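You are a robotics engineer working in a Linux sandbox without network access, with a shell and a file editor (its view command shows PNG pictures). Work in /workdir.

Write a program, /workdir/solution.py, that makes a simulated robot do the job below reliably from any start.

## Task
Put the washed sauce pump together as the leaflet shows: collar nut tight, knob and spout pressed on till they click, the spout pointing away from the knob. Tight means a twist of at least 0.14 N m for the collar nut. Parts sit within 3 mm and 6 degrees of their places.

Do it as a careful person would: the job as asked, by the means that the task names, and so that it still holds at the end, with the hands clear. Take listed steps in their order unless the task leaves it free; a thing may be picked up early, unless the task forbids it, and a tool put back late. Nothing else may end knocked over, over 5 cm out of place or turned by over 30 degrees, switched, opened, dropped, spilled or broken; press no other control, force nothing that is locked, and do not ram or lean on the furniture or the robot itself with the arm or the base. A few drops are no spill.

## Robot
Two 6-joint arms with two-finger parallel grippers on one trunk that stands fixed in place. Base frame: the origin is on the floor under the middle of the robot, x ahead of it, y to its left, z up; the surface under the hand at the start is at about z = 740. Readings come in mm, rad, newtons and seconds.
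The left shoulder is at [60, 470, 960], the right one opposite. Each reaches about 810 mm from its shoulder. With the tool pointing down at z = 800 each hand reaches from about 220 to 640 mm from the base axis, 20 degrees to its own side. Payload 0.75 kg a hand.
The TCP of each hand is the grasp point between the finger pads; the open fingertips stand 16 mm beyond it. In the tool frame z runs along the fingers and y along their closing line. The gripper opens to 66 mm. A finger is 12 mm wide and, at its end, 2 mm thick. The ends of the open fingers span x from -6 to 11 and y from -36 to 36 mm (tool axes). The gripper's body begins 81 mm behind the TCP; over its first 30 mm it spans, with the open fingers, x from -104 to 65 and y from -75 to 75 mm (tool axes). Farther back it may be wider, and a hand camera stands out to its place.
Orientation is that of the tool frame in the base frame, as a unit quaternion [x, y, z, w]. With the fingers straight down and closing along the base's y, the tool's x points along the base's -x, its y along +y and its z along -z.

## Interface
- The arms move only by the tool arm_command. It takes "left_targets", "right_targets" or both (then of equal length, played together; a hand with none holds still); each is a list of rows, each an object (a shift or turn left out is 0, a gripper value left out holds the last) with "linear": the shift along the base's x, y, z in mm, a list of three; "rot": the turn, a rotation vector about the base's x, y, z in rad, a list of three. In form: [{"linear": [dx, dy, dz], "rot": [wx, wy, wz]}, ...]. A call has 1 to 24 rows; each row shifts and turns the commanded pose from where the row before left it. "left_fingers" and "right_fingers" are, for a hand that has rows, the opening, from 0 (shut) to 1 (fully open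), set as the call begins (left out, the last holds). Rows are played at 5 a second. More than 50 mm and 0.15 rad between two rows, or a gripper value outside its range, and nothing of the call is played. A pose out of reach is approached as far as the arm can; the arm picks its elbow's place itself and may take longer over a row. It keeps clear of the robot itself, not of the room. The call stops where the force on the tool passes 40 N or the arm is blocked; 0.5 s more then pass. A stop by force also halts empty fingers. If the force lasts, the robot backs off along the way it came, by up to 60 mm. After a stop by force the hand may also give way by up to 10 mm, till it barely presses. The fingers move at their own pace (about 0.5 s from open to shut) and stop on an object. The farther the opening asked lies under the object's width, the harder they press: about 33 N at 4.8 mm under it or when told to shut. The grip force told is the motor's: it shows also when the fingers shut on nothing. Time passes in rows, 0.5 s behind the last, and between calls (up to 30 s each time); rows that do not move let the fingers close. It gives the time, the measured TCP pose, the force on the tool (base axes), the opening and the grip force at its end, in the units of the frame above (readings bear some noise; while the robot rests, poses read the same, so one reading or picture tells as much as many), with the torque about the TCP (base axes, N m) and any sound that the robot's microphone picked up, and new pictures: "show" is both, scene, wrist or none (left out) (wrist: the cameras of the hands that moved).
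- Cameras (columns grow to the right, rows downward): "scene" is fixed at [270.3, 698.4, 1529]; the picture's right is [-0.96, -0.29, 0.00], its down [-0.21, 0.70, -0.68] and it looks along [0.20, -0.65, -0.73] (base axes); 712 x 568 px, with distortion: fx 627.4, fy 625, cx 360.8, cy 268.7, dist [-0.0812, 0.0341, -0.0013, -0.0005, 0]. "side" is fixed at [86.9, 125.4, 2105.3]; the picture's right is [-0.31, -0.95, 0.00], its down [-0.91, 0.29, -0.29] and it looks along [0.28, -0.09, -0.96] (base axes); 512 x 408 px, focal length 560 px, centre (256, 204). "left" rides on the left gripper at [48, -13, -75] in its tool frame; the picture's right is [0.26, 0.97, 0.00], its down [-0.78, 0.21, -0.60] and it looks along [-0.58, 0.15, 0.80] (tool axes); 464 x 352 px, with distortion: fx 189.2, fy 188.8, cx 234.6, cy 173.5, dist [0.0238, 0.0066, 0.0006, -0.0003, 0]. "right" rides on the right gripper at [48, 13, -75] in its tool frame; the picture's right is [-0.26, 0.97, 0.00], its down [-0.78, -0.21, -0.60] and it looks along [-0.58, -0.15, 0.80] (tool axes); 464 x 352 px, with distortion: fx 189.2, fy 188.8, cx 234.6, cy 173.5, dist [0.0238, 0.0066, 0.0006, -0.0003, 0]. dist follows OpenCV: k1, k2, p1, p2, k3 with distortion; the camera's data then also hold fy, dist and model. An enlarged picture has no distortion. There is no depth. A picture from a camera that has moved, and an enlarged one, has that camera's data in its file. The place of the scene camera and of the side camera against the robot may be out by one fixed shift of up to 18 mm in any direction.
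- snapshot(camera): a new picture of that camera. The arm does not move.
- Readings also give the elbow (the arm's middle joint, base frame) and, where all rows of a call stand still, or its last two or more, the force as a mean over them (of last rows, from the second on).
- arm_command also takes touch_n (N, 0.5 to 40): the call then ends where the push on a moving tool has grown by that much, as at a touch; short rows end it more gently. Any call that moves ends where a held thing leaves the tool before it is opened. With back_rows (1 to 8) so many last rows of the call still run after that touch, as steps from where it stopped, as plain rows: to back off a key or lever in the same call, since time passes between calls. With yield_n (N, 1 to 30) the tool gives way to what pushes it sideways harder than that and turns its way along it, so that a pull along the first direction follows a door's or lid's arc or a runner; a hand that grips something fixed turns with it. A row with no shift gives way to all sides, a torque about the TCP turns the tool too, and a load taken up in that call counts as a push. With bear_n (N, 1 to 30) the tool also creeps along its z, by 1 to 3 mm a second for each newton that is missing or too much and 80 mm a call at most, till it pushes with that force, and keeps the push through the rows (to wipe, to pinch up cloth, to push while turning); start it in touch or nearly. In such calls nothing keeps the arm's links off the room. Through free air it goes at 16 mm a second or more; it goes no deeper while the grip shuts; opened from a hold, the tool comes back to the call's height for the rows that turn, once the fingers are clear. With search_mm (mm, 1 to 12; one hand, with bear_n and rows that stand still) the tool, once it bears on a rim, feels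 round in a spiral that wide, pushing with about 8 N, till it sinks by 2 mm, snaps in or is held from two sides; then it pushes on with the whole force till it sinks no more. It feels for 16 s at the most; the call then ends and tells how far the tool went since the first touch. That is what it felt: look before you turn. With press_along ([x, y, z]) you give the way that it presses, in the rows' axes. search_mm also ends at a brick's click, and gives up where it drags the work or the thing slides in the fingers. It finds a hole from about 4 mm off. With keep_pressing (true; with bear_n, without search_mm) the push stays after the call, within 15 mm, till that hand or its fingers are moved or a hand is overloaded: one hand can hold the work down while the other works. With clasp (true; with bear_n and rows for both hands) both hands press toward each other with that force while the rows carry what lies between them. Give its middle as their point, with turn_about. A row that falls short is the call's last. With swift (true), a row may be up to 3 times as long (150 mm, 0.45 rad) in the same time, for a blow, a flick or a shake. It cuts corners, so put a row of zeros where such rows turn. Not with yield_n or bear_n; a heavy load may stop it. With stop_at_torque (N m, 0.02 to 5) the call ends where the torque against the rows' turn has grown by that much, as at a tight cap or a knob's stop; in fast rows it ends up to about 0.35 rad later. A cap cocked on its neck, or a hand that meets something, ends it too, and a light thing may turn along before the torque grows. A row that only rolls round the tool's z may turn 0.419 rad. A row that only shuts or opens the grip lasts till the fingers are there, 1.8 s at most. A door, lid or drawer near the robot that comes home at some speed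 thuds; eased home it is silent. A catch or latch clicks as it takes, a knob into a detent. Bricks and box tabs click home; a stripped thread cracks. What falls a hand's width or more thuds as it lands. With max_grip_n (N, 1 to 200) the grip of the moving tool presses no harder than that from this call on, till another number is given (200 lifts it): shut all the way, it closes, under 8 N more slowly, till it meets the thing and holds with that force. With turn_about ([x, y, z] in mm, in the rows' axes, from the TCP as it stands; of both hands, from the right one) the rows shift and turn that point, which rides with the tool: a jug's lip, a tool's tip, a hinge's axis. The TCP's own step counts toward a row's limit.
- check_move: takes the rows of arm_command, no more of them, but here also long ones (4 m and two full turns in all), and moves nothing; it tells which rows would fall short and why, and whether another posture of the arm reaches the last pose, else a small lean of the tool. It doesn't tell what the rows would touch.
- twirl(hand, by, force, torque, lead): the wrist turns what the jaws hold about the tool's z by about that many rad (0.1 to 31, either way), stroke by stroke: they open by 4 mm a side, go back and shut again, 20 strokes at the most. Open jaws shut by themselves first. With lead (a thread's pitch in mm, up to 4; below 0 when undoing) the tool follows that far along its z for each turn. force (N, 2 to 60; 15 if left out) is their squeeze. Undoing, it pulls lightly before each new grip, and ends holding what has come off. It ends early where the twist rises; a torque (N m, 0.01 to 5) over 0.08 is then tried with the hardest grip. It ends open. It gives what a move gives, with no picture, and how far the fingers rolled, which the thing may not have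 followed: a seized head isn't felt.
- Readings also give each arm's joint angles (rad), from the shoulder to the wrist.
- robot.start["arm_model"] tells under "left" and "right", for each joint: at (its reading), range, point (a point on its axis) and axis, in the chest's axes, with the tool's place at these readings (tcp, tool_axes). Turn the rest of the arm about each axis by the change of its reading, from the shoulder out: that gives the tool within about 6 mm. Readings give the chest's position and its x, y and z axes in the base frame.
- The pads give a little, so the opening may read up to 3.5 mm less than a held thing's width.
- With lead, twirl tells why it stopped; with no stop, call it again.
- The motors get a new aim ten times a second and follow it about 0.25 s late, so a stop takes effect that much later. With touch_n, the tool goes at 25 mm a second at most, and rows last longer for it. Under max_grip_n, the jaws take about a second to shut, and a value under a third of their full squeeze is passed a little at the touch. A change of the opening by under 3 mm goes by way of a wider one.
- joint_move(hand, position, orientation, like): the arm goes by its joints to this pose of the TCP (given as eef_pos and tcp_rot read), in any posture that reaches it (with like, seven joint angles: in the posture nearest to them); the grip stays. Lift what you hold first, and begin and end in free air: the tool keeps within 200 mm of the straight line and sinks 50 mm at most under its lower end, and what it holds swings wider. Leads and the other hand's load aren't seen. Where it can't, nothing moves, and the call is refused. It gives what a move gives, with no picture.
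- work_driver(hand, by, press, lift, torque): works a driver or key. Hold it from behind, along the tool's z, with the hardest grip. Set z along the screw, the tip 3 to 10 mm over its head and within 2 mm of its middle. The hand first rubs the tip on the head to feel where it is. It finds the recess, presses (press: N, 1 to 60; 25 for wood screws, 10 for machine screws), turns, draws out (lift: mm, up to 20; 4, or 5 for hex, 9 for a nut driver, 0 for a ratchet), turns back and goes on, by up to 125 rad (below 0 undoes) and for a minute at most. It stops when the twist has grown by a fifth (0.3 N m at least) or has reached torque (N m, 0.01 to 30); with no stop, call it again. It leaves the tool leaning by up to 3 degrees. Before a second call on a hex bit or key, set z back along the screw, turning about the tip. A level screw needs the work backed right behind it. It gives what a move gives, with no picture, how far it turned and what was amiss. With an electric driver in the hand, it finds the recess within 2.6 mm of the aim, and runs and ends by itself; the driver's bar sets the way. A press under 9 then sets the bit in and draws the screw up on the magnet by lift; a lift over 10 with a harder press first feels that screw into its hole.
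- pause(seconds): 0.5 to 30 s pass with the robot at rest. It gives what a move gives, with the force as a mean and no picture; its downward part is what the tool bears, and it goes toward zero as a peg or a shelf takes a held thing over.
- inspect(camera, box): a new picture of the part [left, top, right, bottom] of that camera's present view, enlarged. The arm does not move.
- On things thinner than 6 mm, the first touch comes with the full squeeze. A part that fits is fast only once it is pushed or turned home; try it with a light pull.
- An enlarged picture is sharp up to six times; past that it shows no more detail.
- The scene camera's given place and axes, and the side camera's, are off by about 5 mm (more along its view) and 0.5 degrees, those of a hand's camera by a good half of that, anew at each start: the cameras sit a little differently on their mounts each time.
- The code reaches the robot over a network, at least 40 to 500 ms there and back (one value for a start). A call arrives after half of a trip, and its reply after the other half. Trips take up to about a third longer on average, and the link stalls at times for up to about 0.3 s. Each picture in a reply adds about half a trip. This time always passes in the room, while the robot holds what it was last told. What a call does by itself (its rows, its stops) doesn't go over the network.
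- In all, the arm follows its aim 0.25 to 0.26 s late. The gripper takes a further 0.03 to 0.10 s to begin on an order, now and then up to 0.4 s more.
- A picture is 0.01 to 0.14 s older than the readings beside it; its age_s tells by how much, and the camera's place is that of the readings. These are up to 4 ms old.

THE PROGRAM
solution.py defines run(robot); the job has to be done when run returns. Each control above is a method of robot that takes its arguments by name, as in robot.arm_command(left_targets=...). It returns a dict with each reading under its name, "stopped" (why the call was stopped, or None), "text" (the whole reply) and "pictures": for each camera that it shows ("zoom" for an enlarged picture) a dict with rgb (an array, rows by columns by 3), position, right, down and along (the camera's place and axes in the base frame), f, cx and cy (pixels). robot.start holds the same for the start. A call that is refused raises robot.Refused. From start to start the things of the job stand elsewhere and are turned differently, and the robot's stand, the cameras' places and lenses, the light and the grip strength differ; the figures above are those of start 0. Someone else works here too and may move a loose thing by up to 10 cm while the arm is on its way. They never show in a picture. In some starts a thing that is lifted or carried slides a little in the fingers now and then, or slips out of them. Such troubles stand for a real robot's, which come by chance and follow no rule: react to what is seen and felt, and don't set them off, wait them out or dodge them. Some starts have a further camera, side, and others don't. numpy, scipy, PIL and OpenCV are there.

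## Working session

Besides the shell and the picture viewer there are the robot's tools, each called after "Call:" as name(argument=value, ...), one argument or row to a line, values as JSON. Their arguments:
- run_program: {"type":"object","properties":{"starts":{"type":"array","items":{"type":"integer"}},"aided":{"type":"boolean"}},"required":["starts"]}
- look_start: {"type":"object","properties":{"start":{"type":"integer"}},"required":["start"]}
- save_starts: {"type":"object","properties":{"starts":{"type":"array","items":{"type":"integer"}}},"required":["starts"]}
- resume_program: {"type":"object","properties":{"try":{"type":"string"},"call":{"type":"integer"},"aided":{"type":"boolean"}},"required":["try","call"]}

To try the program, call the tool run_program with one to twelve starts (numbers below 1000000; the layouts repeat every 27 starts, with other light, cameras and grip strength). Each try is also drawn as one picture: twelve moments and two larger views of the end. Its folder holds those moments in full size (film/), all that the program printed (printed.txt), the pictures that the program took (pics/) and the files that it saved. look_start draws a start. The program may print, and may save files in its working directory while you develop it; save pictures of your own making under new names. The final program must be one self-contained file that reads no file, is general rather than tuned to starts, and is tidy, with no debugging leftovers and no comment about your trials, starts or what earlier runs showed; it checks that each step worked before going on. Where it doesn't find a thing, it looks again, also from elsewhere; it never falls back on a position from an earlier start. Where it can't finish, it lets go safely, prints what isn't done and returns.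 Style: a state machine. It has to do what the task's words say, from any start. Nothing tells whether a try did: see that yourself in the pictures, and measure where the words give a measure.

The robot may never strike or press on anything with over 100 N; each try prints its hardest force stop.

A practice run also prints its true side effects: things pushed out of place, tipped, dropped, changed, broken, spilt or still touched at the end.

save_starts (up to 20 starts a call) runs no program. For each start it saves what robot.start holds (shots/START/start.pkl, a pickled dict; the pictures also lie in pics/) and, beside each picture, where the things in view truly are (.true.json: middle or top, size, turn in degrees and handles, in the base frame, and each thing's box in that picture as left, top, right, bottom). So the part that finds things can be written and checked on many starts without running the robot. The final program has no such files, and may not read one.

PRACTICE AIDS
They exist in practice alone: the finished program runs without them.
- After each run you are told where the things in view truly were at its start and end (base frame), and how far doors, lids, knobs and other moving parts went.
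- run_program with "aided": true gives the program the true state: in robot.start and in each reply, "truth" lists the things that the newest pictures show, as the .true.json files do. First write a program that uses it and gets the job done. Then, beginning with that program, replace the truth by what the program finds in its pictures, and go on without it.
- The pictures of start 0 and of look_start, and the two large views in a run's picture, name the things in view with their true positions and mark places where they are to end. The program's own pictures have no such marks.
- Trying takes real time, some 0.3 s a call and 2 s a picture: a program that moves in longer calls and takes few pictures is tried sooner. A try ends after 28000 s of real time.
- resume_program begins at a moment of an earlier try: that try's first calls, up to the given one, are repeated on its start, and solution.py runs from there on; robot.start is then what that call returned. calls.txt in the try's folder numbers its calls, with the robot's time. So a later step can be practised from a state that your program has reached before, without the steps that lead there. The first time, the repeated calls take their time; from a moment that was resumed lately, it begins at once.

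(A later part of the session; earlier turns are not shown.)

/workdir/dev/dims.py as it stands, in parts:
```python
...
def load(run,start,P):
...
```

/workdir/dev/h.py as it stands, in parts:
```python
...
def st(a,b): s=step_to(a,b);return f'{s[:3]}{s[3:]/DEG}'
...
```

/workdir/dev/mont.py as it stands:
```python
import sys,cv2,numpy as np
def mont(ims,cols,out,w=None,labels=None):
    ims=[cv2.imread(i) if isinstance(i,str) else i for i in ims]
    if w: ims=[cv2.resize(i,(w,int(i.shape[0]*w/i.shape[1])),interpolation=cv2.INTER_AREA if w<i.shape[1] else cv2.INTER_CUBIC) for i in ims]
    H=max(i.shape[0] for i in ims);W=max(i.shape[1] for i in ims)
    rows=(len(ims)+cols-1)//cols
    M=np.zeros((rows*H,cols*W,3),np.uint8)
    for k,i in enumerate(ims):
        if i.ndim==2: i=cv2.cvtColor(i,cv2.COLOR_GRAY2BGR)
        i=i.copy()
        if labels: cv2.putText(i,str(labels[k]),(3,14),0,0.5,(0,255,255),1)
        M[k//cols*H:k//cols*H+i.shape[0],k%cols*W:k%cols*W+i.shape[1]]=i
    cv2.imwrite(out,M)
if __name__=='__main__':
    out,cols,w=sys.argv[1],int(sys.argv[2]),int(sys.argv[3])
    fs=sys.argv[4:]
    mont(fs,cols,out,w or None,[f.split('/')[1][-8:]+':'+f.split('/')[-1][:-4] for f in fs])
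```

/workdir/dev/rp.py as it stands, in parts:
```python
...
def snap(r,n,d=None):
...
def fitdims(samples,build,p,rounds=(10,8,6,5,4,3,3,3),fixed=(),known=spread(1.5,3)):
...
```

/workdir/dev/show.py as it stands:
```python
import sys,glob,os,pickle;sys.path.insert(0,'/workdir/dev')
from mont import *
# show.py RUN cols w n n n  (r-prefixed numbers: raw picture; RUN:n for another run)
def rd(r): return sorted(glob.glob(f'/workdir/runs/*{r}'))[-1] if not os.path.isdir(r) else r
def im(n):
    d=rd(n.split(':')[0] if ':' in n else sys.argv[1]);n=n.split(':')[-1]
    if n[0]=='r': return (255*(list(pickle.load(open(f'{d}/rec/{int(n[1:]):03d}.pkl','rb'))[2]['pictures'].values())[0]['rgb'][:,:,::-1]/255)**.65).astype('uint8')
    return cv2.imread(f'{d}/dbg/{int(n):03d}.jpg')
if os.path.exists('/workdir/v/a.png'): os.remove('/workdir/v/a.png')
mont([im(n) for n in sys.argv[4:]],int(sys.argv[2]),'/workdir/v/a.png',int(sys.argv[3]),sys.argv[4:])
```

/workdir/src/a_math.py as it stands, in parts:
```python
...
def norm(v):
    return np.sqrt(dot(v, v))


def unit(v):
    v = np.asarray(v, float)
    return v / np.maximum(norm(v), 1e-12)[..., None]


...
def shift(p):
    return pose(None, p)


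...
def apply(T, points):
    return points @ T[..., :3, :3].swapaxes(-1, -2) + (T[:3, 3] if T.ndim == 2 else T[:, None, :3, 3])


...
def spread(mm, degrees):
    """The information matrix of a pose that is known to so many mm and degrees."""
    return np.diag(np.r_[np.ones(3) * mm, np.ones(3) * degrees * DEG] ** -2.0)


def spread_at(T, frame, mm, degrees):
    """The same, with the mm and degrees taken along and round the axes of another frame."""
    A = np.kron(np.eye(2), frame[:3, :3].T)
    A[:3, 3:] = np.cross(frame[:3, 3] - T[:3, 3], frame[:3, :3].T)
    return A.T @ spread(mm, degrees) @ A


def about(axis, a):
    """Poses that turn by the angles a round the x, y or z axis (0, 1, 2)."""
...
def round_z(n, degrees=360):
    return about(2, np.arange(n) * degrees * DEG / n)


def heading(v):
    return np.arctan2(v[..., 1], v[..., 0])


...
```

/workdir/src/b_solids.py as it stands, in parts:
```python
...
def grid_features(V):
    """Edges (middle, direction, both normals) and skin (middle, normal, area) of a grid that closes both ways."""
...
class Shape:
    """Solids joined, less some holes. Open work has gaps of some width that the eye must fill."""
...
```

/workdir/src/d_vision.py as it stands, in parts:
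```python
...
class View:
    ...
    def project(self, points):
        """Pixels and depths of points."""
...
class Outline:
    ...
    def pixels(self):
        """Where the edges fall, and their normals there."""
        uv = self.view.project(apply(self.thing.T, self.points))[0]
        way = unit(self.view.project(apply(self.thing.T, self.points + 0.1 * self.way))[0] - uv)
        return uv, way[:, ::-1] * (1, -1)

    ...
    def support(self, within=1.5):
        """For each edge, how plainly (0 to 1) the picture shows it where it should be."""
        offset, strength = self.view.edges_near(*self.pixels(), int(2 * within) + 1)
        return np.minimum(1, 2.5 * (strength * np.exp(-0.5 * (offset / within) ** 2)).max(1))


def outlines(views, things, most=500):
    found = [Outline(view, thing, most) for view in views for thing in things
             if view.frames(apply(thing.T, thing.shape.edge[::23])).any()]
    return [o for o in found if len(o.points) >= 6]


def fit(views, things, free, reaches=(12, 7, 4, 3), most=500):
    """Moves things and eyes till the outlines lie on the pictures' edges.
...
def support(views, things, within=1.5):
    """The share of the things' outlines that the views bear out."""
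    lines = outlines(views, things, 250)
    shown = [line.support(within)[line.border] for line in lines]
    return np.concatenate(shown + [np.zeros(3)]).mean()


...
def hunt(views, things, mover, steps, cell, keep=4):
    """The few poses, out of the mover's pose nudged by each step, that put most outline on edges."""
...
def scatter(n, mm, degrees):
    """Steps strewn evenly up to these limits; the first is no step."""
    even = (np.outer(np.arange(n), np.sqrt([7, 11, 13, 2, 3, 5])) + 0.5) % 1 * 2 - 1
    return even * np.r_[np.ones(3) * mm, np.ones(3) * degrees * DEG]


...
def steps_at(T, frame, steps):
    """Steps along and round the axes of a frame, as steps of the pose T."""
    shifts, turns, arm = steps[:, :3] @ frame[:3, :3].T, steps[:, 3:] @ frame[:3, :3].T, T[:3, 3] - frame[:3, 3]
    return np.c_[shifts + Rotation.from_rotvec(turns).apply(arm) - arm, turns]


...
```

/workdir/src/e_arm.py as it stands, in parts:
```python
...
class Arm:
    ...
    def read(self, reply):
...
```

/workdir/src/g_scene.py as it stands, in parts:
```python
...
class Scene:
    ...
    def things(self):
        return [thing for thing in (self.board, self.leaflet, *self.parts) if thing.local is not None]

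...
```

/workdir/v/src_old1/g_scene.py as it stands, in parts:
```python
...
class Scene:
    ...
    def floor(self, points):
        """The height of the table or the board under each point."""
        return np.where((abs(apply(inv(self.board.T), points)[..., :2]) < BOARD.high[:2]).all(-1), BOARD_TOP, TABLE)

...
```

```bash
cd /workdir && stat -c '%y %n' runs/008_start*/data.pkl; ls runs/008_start0/ runs/008_start0/pics | head -20; stat -c '%y %n' runs/008_start*/pics/$(ls runs/008_start0/pics | head -1); python3 dev/show.py 019_start9 2 700 64 67 73 107
```

```text
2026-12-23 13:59:42.957335764 +0000 runs/008_start0/data.pkl
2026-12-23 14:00:14.697334338 +0000 runs/008_start10/data.pkl
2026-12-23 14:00:15.009334324 +0000 runs/008_start12/data.pkl
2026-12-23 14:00:11.901334464 +0000 runs/008_start14/data.pkl
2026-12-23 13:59:45.245335661 +0000 runs/008_start15/data.pkl
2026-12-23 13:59:46.541335603 +0000 runs/008_start4/data.pkl
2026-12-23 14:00:14.469334349 +0000 runs/008_start5/data.pkl
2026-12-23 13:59:51.501335380 +0000 runs/008_start9/data.pkl
runs/008_start0/:
calls.txt
data.pkl
film
film.png
log.txt
moves.pkl
pics
printed.txt
solution.py

runs/008_start0/pics:
000_left.json
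000_left.png
000_right.json
000_right.png
000_scene.json
000_scene.png
000_side.json
000_side.png
1970-01-01 00:00:00.000000000 +0000 runs/008_start0/pics/000_left.json
1970-01-01 00:00:00.000000000 +0000 runs/008_start10/pics/000_left.json
1970-01-01 00:00:00.000000000 +0000 runs/008_start12/pics/000_left.json
1970-01-01 00:00:00.000000000 +0000 runs/008_start14/pics/000_left.json
1970-01-01 00:00:00.000000000 +0000 runs/008_start15/pics/000_left.json
1970-01-01 00:00:00.000000000 +0000 runs/008_start4/pics/000_left.json
1970-01-01 00:00:00.000000000 +0000 runs/008_start5/pics/000_left.json
1970-01-01 00:00:00.000000000 +0000 runs/008_start9/pics/000_left.json
```

View /workdir/v/a.png

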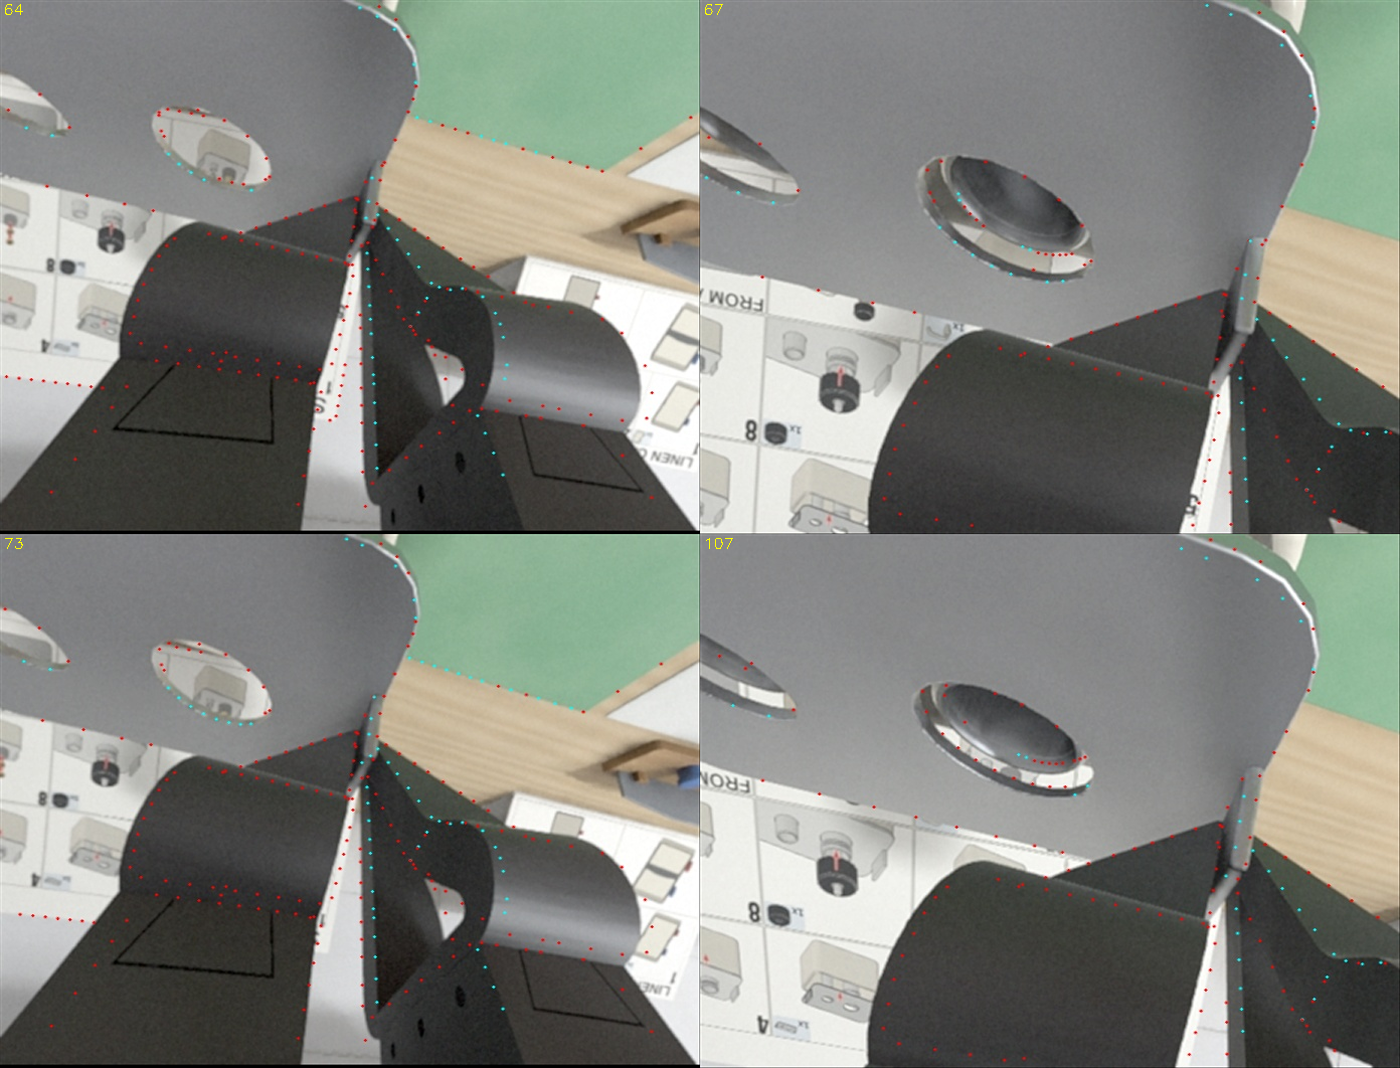

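```bash
cd /workdir && dev/lg 019_start2 519 617 "stops so far" | cut -c1-110; python3 dev/show.py 019_start2 2 700 574 599 019_start5:516 445
```

```text
519 track jar 0.88 [-0.3 1.2 -0.2][0.4 -0.1 0.1]
519 track knob 0.91 [0.5 -0.6 -0.5][-0.3 -0.3 2.3]
519 TRUE [525, 50, 799.0] -90.00 | body [-1 1] z760 t0 y-90 | lid [-1 0] z840 t0 y-90 | ball [-1 -31] z832 t16
519 NEXT_STEP knob left t=884
519 PLAN spout left t=884
519 pick 8.13 right 24
519 true [464 -77 764] t103 y-30 mine [474. -68. 764.]
519 APPROACH spout left t=884
524 orient 0.77 [0. -0.6 -2.][0.3 -0.8 0.1] at [439. -65. 830.] pitch 29
525 loose spout 0.77 40 [-0.1 -0.6 0.2][-0.4 0.9 -0.1]
525 pick 8.14 right 24
525 TAKE spout right t=899
526 settle 1 [0.4 1.1 1.5]
527 track spout 0.83 [0. 0.3 0.5][-0.1 0. 0.2]
528 settle 1 [0.1 1. 0.2]
529 grip 22.50 33.30 [-0. 1. 0.5] F [-5.3 -5.5 2.3]
531 track spout 0.73 [0.1 1.1 0.3][-0.3 -0. -0.]
531 CARRY spout right t=908
531 RELAY [534. 27. 873.]
534 orient 0.65 [1. 1.9 -5.3][-2.2 0.5 -0.4] at [534. 17. 926.] pitch -74
534 track spout 0.80 [0.2 -0.3 0.1][-0.4 0.1 0.4]
534 track jar 0.66 [3.2 -1.4 -0.3][-0.7 -0.6 0.9]
534 PUT spout right t=919
535 settle 1 [0.2 -0.4 -2.4]
536 track spout 0.81 [-0.2 0.1 -0.3][-0.3 0.2 0.2]
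536 track jar 0.67 [0.1 1. 0.7][0.1 0. -0.1]
541 settle 5 [1.2 0.2 1.1]
542 track spout 0.80 [0.1 0.1 0.1][0.3 -0.2 -0.2]
542 track jar 0.73 [-0.5 0.8 0.6][0.2 -0.2 0.1]
545 settle 3 [0.8 0.2 0.5]
546 track spout 0.80 [0.1 -0.2 0.][-0.1 -0.1 -0.1]
546 track jar 0.76 [0.5 -0.2 0.3][0.2 -0.1 0.1]
548 settle 2 [-0.5 -0. -1.6]
549 track spout 0.81 [-0. 0. -0.][-0.1 0. 0.1]
549 track jar 0.72 [0. 0.4 0.2][0.3 0.1 0.3]
550 stir [2.3 -1.2 -0.4] F [-10.5 -6.7 2.3]
551 lower 1.98 F [-6.2 -4.7 2.8]
552 grip 39.50 0.10 [-0.9 1. 0.1] F [-7. -4.3 2.9]
553 PLAN spout right t=950
553 pick 1.90 right 24
553 true [494 20 889] t0 y-180 mine [503. 30. 894.]
553 APPROACH spout right t=950
556 orient 0.51 [3. 3.1 1.7][-2.4 1.5 -0.6] at [499. 34. 943.] pitch 50
557 loose spout 0.45 9 [3.3 3. -2.1][1.3 0.4 0.3]
557 pick 2.80 right 24
557 TAKE spout right t=958
559 settle 2 [-0.4 -0. 0.]
560 track spout 0.63 [-3.2 -2.5 -0.4][-2.3 1.3 -0.5]
561 settle 1 [0.1 0.3 -0.7]
562 grip 22.80 33.30 [0.4 0.7 0.5] F [-8.2 -11.4 1.2]
564 track spout 0.58 [1.2 0.5 2.][0. -1.3 0.1]
564 track spout 0.59 [-0. -0. -0.][-0. 0. -0.]
564 track spout 0.59 [-0. -0. -0.][0. 0. -0.]
564 CARRY spout right t=968
567 orient 0.69 [-1.8 1.5 -1.8][0.3 0.5 -0.7] at [532. 25. 933.] pitch 60
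567 track spout 0.71 [0.2 -0.4 -0.6][-0.5 0.2 -0.2]
567 track jar 0.73 [-1.1 -1.7 0.][-0.3 0.2 0.4]
567 PUT spout right t=978
570 settle 3 [-0.3 0.6 0.4]
571 track spout 0.72 [-0.3 0.1 0.][0.1 0.2 -0.]
571 track jar 0.74 [-0.6 -1.7 0.7][-0.4 0.3 0.1]
573 settle 2 [-0.4 -0.1 0.3]
574 track spout 0.70 [-0.1 -0.2 -0.3][-0.2 0. 0.]
574 track jar 0.70 [0.4 -0.4 0.2][-0.3 -0.1 0.2]
575 stir [0.9 -0. 1.8] F [-9.2 -6.7 1.]
577 lower 2.93 F [-2.4 -0.5 1.6]
579 push -6.00 [535.7 21.9 889.8] [-0.8 -0.3 9.]
580 push -9.00 [535.6 22. 889.6] [0.4 -0.2 13.7]
581 push -12.00 [535.7 22.3 889.5] [-6.5 -4.9 15.9]
582 push -15.00 [536. 21.7 889.5] [8.6 5.3 10.6]
583 push -18.00 [536.1 21.8 889.4] [-6.4 -0.6 20.9]
584 push -21.00 [536.3 21.9 889.6] [1. 2. 24.1]
585 push -24.00 [536.1 21.6 889.3] [6.2 5.3 19.2]
586 push -27.00 [536.1 21.7 888.8] [9.4 6.6 24.2]
587 push -30.00 [536.2 21.7 888.8] [-12.6 -5.5 34.1]
588 push -10.00 [536.1 21.5 889.6] [1.7 0.8 13.1]
589 TROUBLE the spout doesn't click
589 true [525 -13 890] t1 y-89 mine [536. -4. 891.]
589 RECOVER spout right t=1007
590 CARRY spout right t=1008
592 orient 0.72 [-1.4 -0.5 1.][-0.1 0.4 -0.9] at [534. 21. 942.] pitch 60
592 track spout 0.66 [-0.2 0.2 0.4][0.1 0.1 0.2]
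592 track spout 0.66 [-0. -0.1 -0.1][-0. -0. 0.]
592 track spout 0.67 [0.2 -0. -0.][-0. -0.2 -0.]
592 track jar 0.72 [0.8 -0.5 0.1][-0.5 -0.6 0.3]
592 PUT spout right t=1009
595 settle 3 [0.3 -0.6 -0.7]
596 track spout 0.69 [0.2 -0. -0.1][0. -0.4 0.]
596 track jar 0.71 [0.5 0.1 1.][0. 0.2 0.2]
598 settle 2 [0.4 -0.4 0.5]
599 track spout 0.69 [-0. -0.1 -0.2][-0.1 0.2 -0.2]
599 track jar 0.72 [-0.3 -0.1 0.1][-0.3 0. 0.3]
600 stir [0.3 -0.8 0.4] F [-11.6 -6.9 1.9]
602 lower 1.27 F [1.4 1. 2.]
604 push -6.00 [536.4 21.8 891.4] [-9. -6.7 7.6]
605 push -9.00 [536.4 21.6 891.1] [2. 2. 6.9]
606 push -12.00 [536.2 22. 891.5] [7.5 4.3 7.8]
607 push -15.00 [536.3 21.6 891.5] [9.4 8. 12.5]
608 push -18.00 [536.5 21.5 890.8] [-9.8 -5. 20.4]
609 push -21.00 [536.3 21.5 890.9] [7.2 6.5 16.9]
610 push -24.00 [536.3 21.6 890.6] [-12. -5.5 27.3]
611 push -27.00 [536.2 21.8 890.3] [-4. -0.5 30.8]
612 push -30.00 [536.4 21.6 890.4] [11.7 8.6 27.1]
613 push -33.00 [536.7 21.6 890.1] [-4.3 1.1 29.8]
614 push -36.00 [536.6 21.5 890.] [9.8 8.7 32.9]
616 push -13.00 [536.3 21.6 891.1] [7.9 7.4 10.2]
617 TROUBLE the spout doesn't click
617 true [528 -11 894] t1 y-89 mine [538. -3. 896.]
617 RECOVER spout right t=1041
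```

View /workdir/v/a.png

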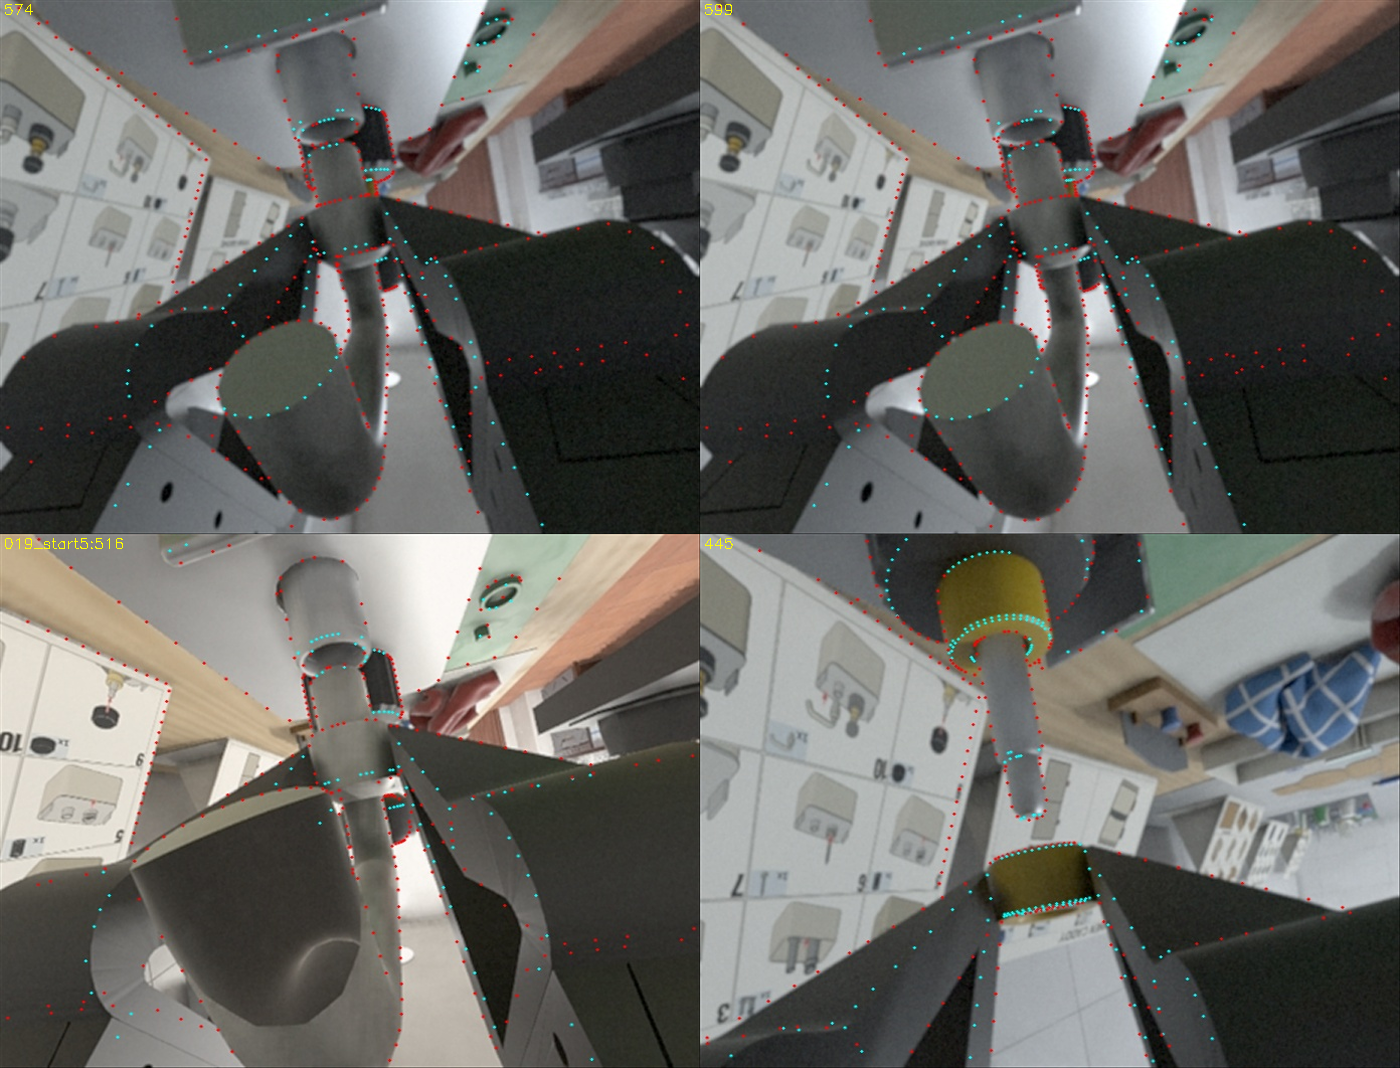

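```bash
cd /workdir && dev/lg 019_start14 143 172 | cut -c1-110; dev/lg 019_start2 421 448 | cut -c1-110; ls runs/019_start14/dbg/1[5-6]*.jpg
```

```text
143 track jar 0.81 [0.2 -0.1 0.2][-0.1 -0.1 0.1]
143 inside 0.36 0.64
143 TRUE [525, 50, 799.0] -90.00 | body [-1 2] z760 t0 y-90 | lid [-1 0] z840 t0 y-90 | ball [-1 26] z776 t132
143 NEXT_STEP ball left t=223
143 PLAN spring left t=223
143 pick 2.94 right 24
143 true [308 -46 751] t90 y90 mine [311. -40. 752.]
143 APPROACH spring left t=223
149 fingers 0.54 [-0.9 -3.7 -2.5][-0.1 0.4 0.2]
149 orient 0.82 [5.5 2.7 8.3][0. 4.6 -2.1] at [300. -82. 923.] pitch 12
151 orient 0.80 [-1.2 -2.1 -2.5][0. -2.6 0.1] at [325. -42. 821.] pitch 5
152 loose spring 0.57 4 [0.6 -0.6 2.1][0. -0.3 -1.2]
152 pick 2.60 right 24
152 TAKE spring right t=244
153 settle 1 [0.3 -1.1 -1.3]
154 track spring 0.66 [1.5 0.3 3.][1.7 0.7 0.3]
156 settle 2 [-0. -0.5 -0.6]
157 grip 22.30 16.50 [-1.6 -1. -1.9] F [-1.6 -2.6 2.7]
159 CARRY spring right t=252
161 orient 0.77 [3.1 -7.7 -8.6][-0.1 -3.7 -1.7] at [526. 70. 921.] pitch -85
161 track jar 0.80 [0.3 0.3 -0.][-0.1 -0.1 -0.2]
161 PUT spring right t=258
163 settle 2 [-0.8 -0.3 -1.9]
164 track jar 0.82 [-0.8 0.3 -0.9][0.1 -0.2 -0.6]
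168 settle 4 [0.5 -0.8 -3.2]
170 stir [1. 1.7 12.7] F [-5.8 -10.5 8.4]
171 stir [1.3 0.2 12.8] F [-2.5 -6.6 7.4]
172 lower 27.14 F [-3.3 -7.3 9.9]
172 TROUBLE the spring doesn't go down
172 true [531 78 894] t178 y55 mine [529. 83. 903.]
172 RECOVER spring right t=275
421 track jar 0.80 [-0.2 -0.1 0.4][-0.4 -0.4 -0.7]
421 track ring 0.92 [-0.4 -1. 0.6][0.2 0.2 -1.4]
421 TRUE [525, 50, 799.0] -90.00 | body [0 1] z760 t0 y-92 | lid [0 0] z840 t0 y-91 | ball [-1 -30] z832 t163 
421 NEXT_STEP ring right t=713
421 PLAN ring right t=713
421 pick 3.23 right 22
421 true [526 75 808] t0 y-123 [526 75 884] t0 y-87 [425 -168 758] t0 y-93 mine [435. -159. 758.]
421 APPROACH ring right t=713
423 orient 0.67 [0.8 -2.6 -0.4][-0.7 0.1 0.6] at [454. -200. 819.] pitch 51
424 loose ring 0.85 41 [1.4 -2.4 1.3][-0.2 -0.2 2.2]
424 pick 2.67 right 22
424 TAKE ring right t=721
426 settle 2 [-1.3 -0.8 -0.2]
427 track ring 0.94 [0.6 -0.3 0.2][-0. -0.1 0.2]
428 settle 1 [-0.9 1.1 -1.3]
429 grip 20.50 12.70 [-1. 1.1 -1.8] F [2.3 -0.2 2.7]
431 track ring 0.83 [-1.3 0.2 0.3][-2. 1.1 -3.4]
431 CARRY ring right t=733
433 orient 0.71 [-2.6 -1.3 4.7][-0.3 0.4 -1.] at [529. 75. 981.] pitch 52
433 track ring 0.71 [0.4 0.7 0.1][-0.3 0.3 -0.]
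433 track jar 0.69 [0.4 -0.2 -0.3][-0.6 -0.2 0.1]
433 PUT ring right t=739
435 settle 2 [0.6 -0.7 0.7]
436 track ring 0.79 [0.7 0.7 -1.3][-2.9 1.5 -0.6]
436 track jar 0.70 [-1.1 -1. 3.3][0.4 -0.5 -0.2]
438 settle 2 [-0.2 0.4 0.9]
439 track ring 0.85 [0.8 0.2 -0.7][-3.6 2.1 -1.2]
439 track jar 0.74 [-0.1 -0.2 -1.][-0.1 -0.1 -0.4]
442 settle 3 [0.1 -0.1 -1.9]
443 track ring 0.95 [1.1 1.9 0.1][0.7 -1. -0.7]
443 track jar 0.80 [1.3 0.2 -1.][-0.2 -0.4 0.3]
444 settle 1 [-0.4 -0. -2.]
445 track ring 0.93 [0.3 0.4 0.1][1.1 -0.6 -0.]
445 track jar 0.75 [0. -0.5 0.2][-0.1 -0.2 -0.4]
446 stir [-0.3 -0.5 0.] F [-8.2 -6.8 1.8]
448 lower 7.13 F [-0.2 0.6 3.2]
448 TROUBLE the ring doesn't go down
448 true [526 75 809] t0 y-123 [525 73 884] t0 y-86 [523 71 916] t7 y-153 mine [535. 83. 919.]
448 RECOVER ring right t=762
runs/019_start14/dbg/151.jpg
runs/019_start14/dbg/152.jpg
runs/019_start14/dbg/154.jpg
runs/019_start14/dbg/159.jpg
runs/019_start14/dbg/161.jpg
runs/019_start14/dbg/164.jpg
runs/019_start14/dbg/169.jpg
```

```bash
cd /workdir && python3 dev/show.py 019_start14 2 700 152 154 159 169
```

```text
(no output)
```

View /workdir/v/a.png

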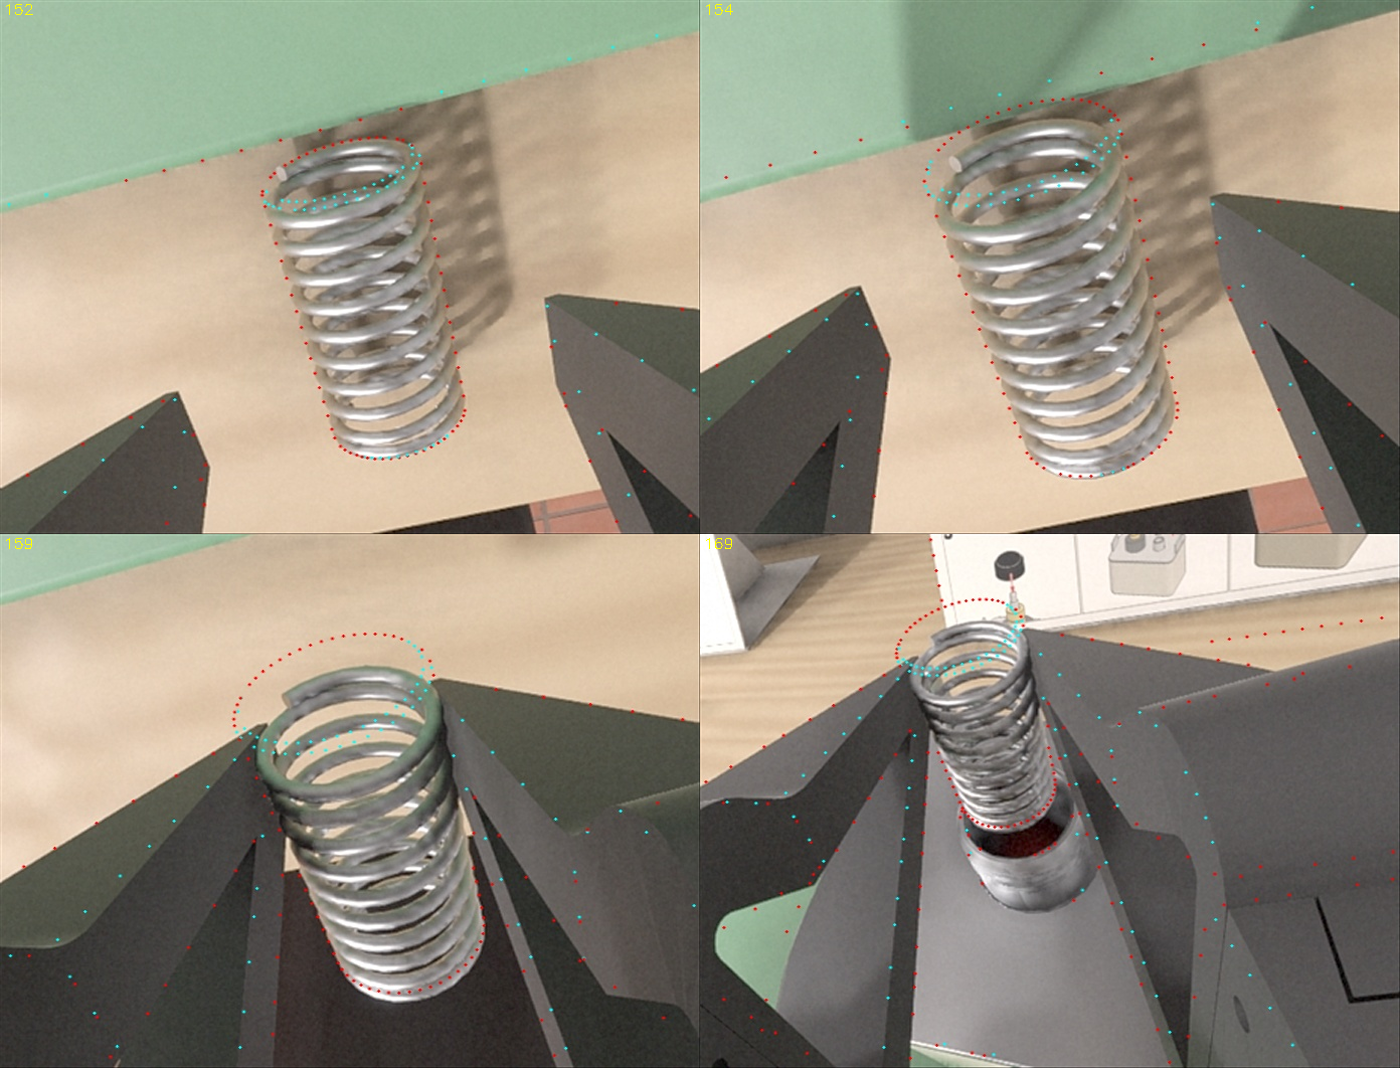

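```bash
cd /workdir && cat > dev/t_helix.py <<'EOF'
exec(open('/workdir/dev/rp.py').read())
class Coil:
    def __init__(self, colour, radius, wire, pitch, turns, z0=1):
        self.colour,self.radius,self.wire,self.pitch,self.turns,self.z0=colour,radius,wire,pitch,turns,z0
        self.low,self.high=np.array([-radius-wire]*2+[z0-wire]),np.array([radius+wire]*2+[z0+pitch*turns+wire])
    def distance(self,p):
        phase=heading(p)/(2*np.pi)%1
        n=np.clip(np.rint((p[...,2]-self.z0)/self.pitch-phase),0,self.turns-1)
        return np.hypot(norm(p[...,:2])-self.radius,p[...,2]-self.z0-(n+phase)*self.pitch)-self.wire
    def features(self):
        t=np.linspace(0,self.turns,24*self.turns+1);out=about(2,2*np.pi*t)[:,:3,0]
        line=self.radius*out+np.outer(self.z0+self.pitch*t,Z)
        way=unit(np.gradient(line,axis=0));a=np.linspace(0,2*np.pi,16,endpoint=False)[:,None,None]
        wall=line+self.wire*(np.cos(a)*out+np.sin(a)*np.cross(way,out))
        return grid_features(np.concatenate([line[0]+0*a,wall,line[-1]+0*a],1))
if __name__=='__main__':
    ims=[]
    for n in 152,154,159:
        v=snap('019_start14',n);t=v.things['spring'];T0=t.T
        uv=v.project(apply(t.T,t.shape.touch))[0];c=(uv.min(0)+uv.max(0))/2;h=np.ptp(uv,axis=0).max()*.52;k=700/2/h
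        ims.append(cv2.warpAffine(v.rgb[:,:,::-1],np.c_[np.eye(2)*k,(h-c)*k-(100,0)],(520,700),flags=cv2.INTER_CUBIC))
    cv2.imwrite('v/a.png',np.hstack(ims))
EOF
python3 dev/t_helix.py; grep -h -A12 '"pump spring"' shots/0/pics/*scene.true.json | tr -d '\n ' | cut -c1-400; python3 - <<'EOF'
import json,glob
for s in (0,14):
    d=json.load(open(glob.glob(f'/workdir/shots/{s}/pics/*scene.true.json')[0]))
    d=d if isinstance(d,list) else d.get('things',d)
    print([t for t in d if 'spring' in str(t)])
EOF
```

```text
{"time_s":0.0,"things":[{"name":"pumpbody","centre":[448.0,-167.0,808.0],"size":[88.0,39.0,112.0],"yaw":-40.0,"tilt":0,"foot_top_z":[752.0,864.0],"box":[377,139,420,217]},{"name":"jarlid","centre":[524.0,284.0,768.0],"size":[152.0,102.0,32.0],"yaw":103.0,"tilt":0,"foot_top_z":[752.0,784.0],"box":[219,336,308,442]},{"name":"valveball","centre":[390.0,-42.0,766.0],"size":[14.0,14.0,14.0],"yaw":90.0,
[{'name': 'pump spring', 'centre': [529.0, 161.0, 774.0], 'size': [24.0, 23.0, 45.0], 'yaw': 3.0, 'tilt': 0, 'foot_top_z': [752.0, 797.0], 'box': [284, 302, 301, 332]}]
[{'name': 'pump spring', 'centre': [308.0, -46.0, 751.0], 'size': [24.0, 23.0, 45.0], 'yaw': 90.0, 'tilt': 90, 'foot_top_z': [735.0, 767.0], 'box': [318, 222, 348, 251]}]
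```

View /workdir/v/a.png

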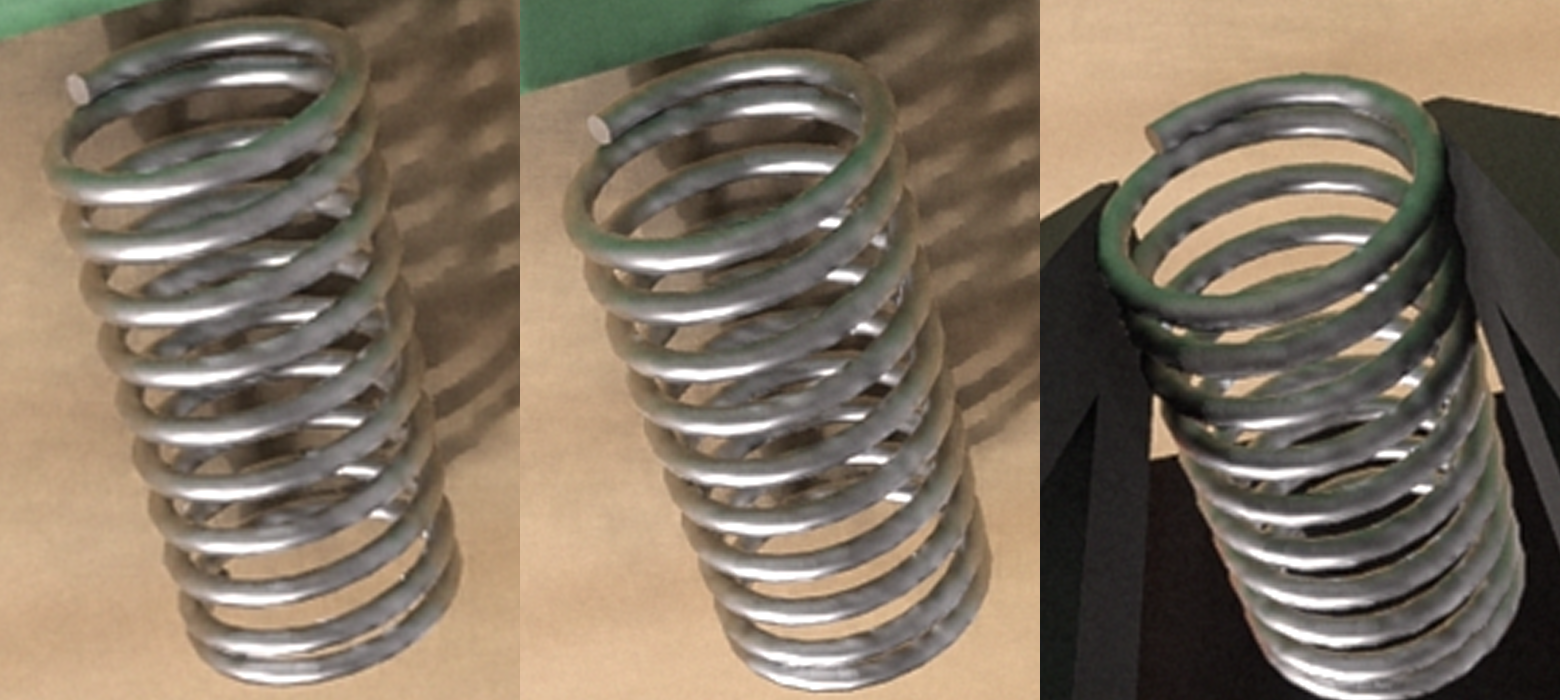

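```bash
cd /workdir && cat > dev/t_helix.py <<'EOF'
exec(open('/workdir/dev/rp.py').read())
class Coil:
    def __init__(self, colour, radius, wire, turns, heights):
        self.colour,self.radius,self.wire,self.turns,self.heights=colour,radius,wire,turns,heights
        self.low,self.high=np.array([-radius-wire]*2+[heights[0]-wire]),np.array([radius+wire]*2+[heights[-1]+wire])
    def distance(self,p):
        phase=heading(p)/(2*np.pi)%1
        n=np.clip(np.rint(np.interp(p[...,2],self.heights,self.turns)-phase),0,np.floor(self.turns[-1]-phase))
        return np.hypot(norm(p[...,:2])-self.radius,p[...,2]-np.interp(n+phase,self.turns,self.heights))-self.wire
    def features(self):
        t=np.linspace(0,self.turns[-1],241);out=about(2,2*np.pi*t)[:,:3,0]
        line=self.radius*out+np.outer(np.interp(t,self.turns,self.heights),Z)
        way=unit(np.gradient(line,axis=0));a=np.linspace(0,2*np.pi,16,endpoint=False)[:,None,None]
        wall=line+self.wire*(np.cos(a)*out+np.sin(a)*np.cross(way,out))
        return grid_features(np.concatenate([line[0]+0*a,wall,line[-1]+0*a],1))
def build(p): return Shape(Coil('steel',p.R,p.w,[0,.5,1,1.5,p.N-1.5,p.N-1,p.N-.5,p.N],[1,1+p.a,1+p.b,1+p.c,p.L-p.c,p.L-p.b,p.L-p.a,p.L]))
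P0=dict(R=10.7,w=1.,N=10,a=.8,b=2.4,c=4.7,L=44)
if __name__=='__main__':
    S=build(types.SimpleNamespace(**P0));ims=[];sm=[]
    for n in 152,154,159:
        v=snap('019_start14',n);t=v.things['spring'];t.shape=S;t.T=T0=shift(-3*Z)@t.T;t0=time.time()
        res=[]
        for ph in round_z(6):
            t.T=T0@ph
            for T in hunt([v],[t],t,steps_at(t.T,shift(t.middle),scatter(3000,4,4)),3,3):
                t.T=T;fit([v],[t],{t:spread_at(t.T,t.T@shift(S.middle),2,(3,3,30))},(6,4,3,3),600);res.append((support([v],[t]),t.T))
        res.sort(key=lambda r:-r[0]);print(n,time.time()-t0)
        for s,T in res[:5]: print('  %.2f'%s,st(T0@shift(S.middle),T@shift(S.middle)))
        t.T=res[0][1];sm.append((v,t))
    fitdims(sm,build,P0,(4,3,3,3,3),('N',),spread(1.5,10))
    def crop2(v,t):
        uv=v.project(apply(t.T,t.shape.touch))[0];c=(uv.min(0)+uv.max(0))/2;h=np.ptp(uv,axis=0).max()*.55;k=700/2/h
        im=cv2.warpAffine(v.rgb[:,:,::-1],np.c_[np.eye(2)*k,(h-c)*k-(100,0)],(520,700),flags=cv2.INTER_CUBIC)
        for l in outlines([v],[t],1500):
            for p in l.pixels()[0]: cv2.circle(im,tuple(int(x) for x in ((p-c+h)*k-(100,0))*16),18,(0,0,255),-1,cv2.LINE_AA,4)
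        return im
    cv2.imwrite('v/a.png',np.hstack([crop2(*s) for s in sm]))
EOF
python3 dev/t_helix.py
```

```text
152 0.8165042400360107
  0.79 [ 0.3 -0.1  4.7][-56.   -2.1  -1.6]
  0.78 [-0.4 -0.2  4.6][-107.1   -1.5   -2.8]
  0.77 [0.2 0.  3.7][-11.8  -1.8  -1.2]
  0.77 [ 0.3 -0.   4.3][-36.3  -2.   -0.8]
  0.77 [ 0.4 -0.1  4.5][-34.4  -2.   -1. ]
154 0.8193557262420654
  0.75 [-3.   0.2  1.7][-51.7  -2.8  -1. ]
  0.74 [-2.9  0.3  1.6][-37.4  -2.8  -0.7]
  0.71 [-1.5  0.2  2.1][43.2 -1.7  1.2]
  0.70 [-2.9  0.3  1.8][-44.3  -2.8  -1.2]
  0.69 [-6.8  0.7 -3.7][30.   1.7 -0.5]
159 0.8268942832946777
  0.78 [-4.6 -0.2  2.4][-136.7   -1.5   -2.7]
  0.75 [-1.7 -1.1  5.4][124.3  -4.3   2.8]
  0.72 [-1.8 -1.1  5.3][121.3  -4.3   2.2]
  0.72 [-5.2 -0.4  1.8][-153.     1.5   -1. ]
  0.68 [-2.1 -0.8  4.4][135.8  -1.8  -0. ]
R=10.84 w=1.03 a=1.05 b=2.25 c=4.63 L=43.79? 0.75
```

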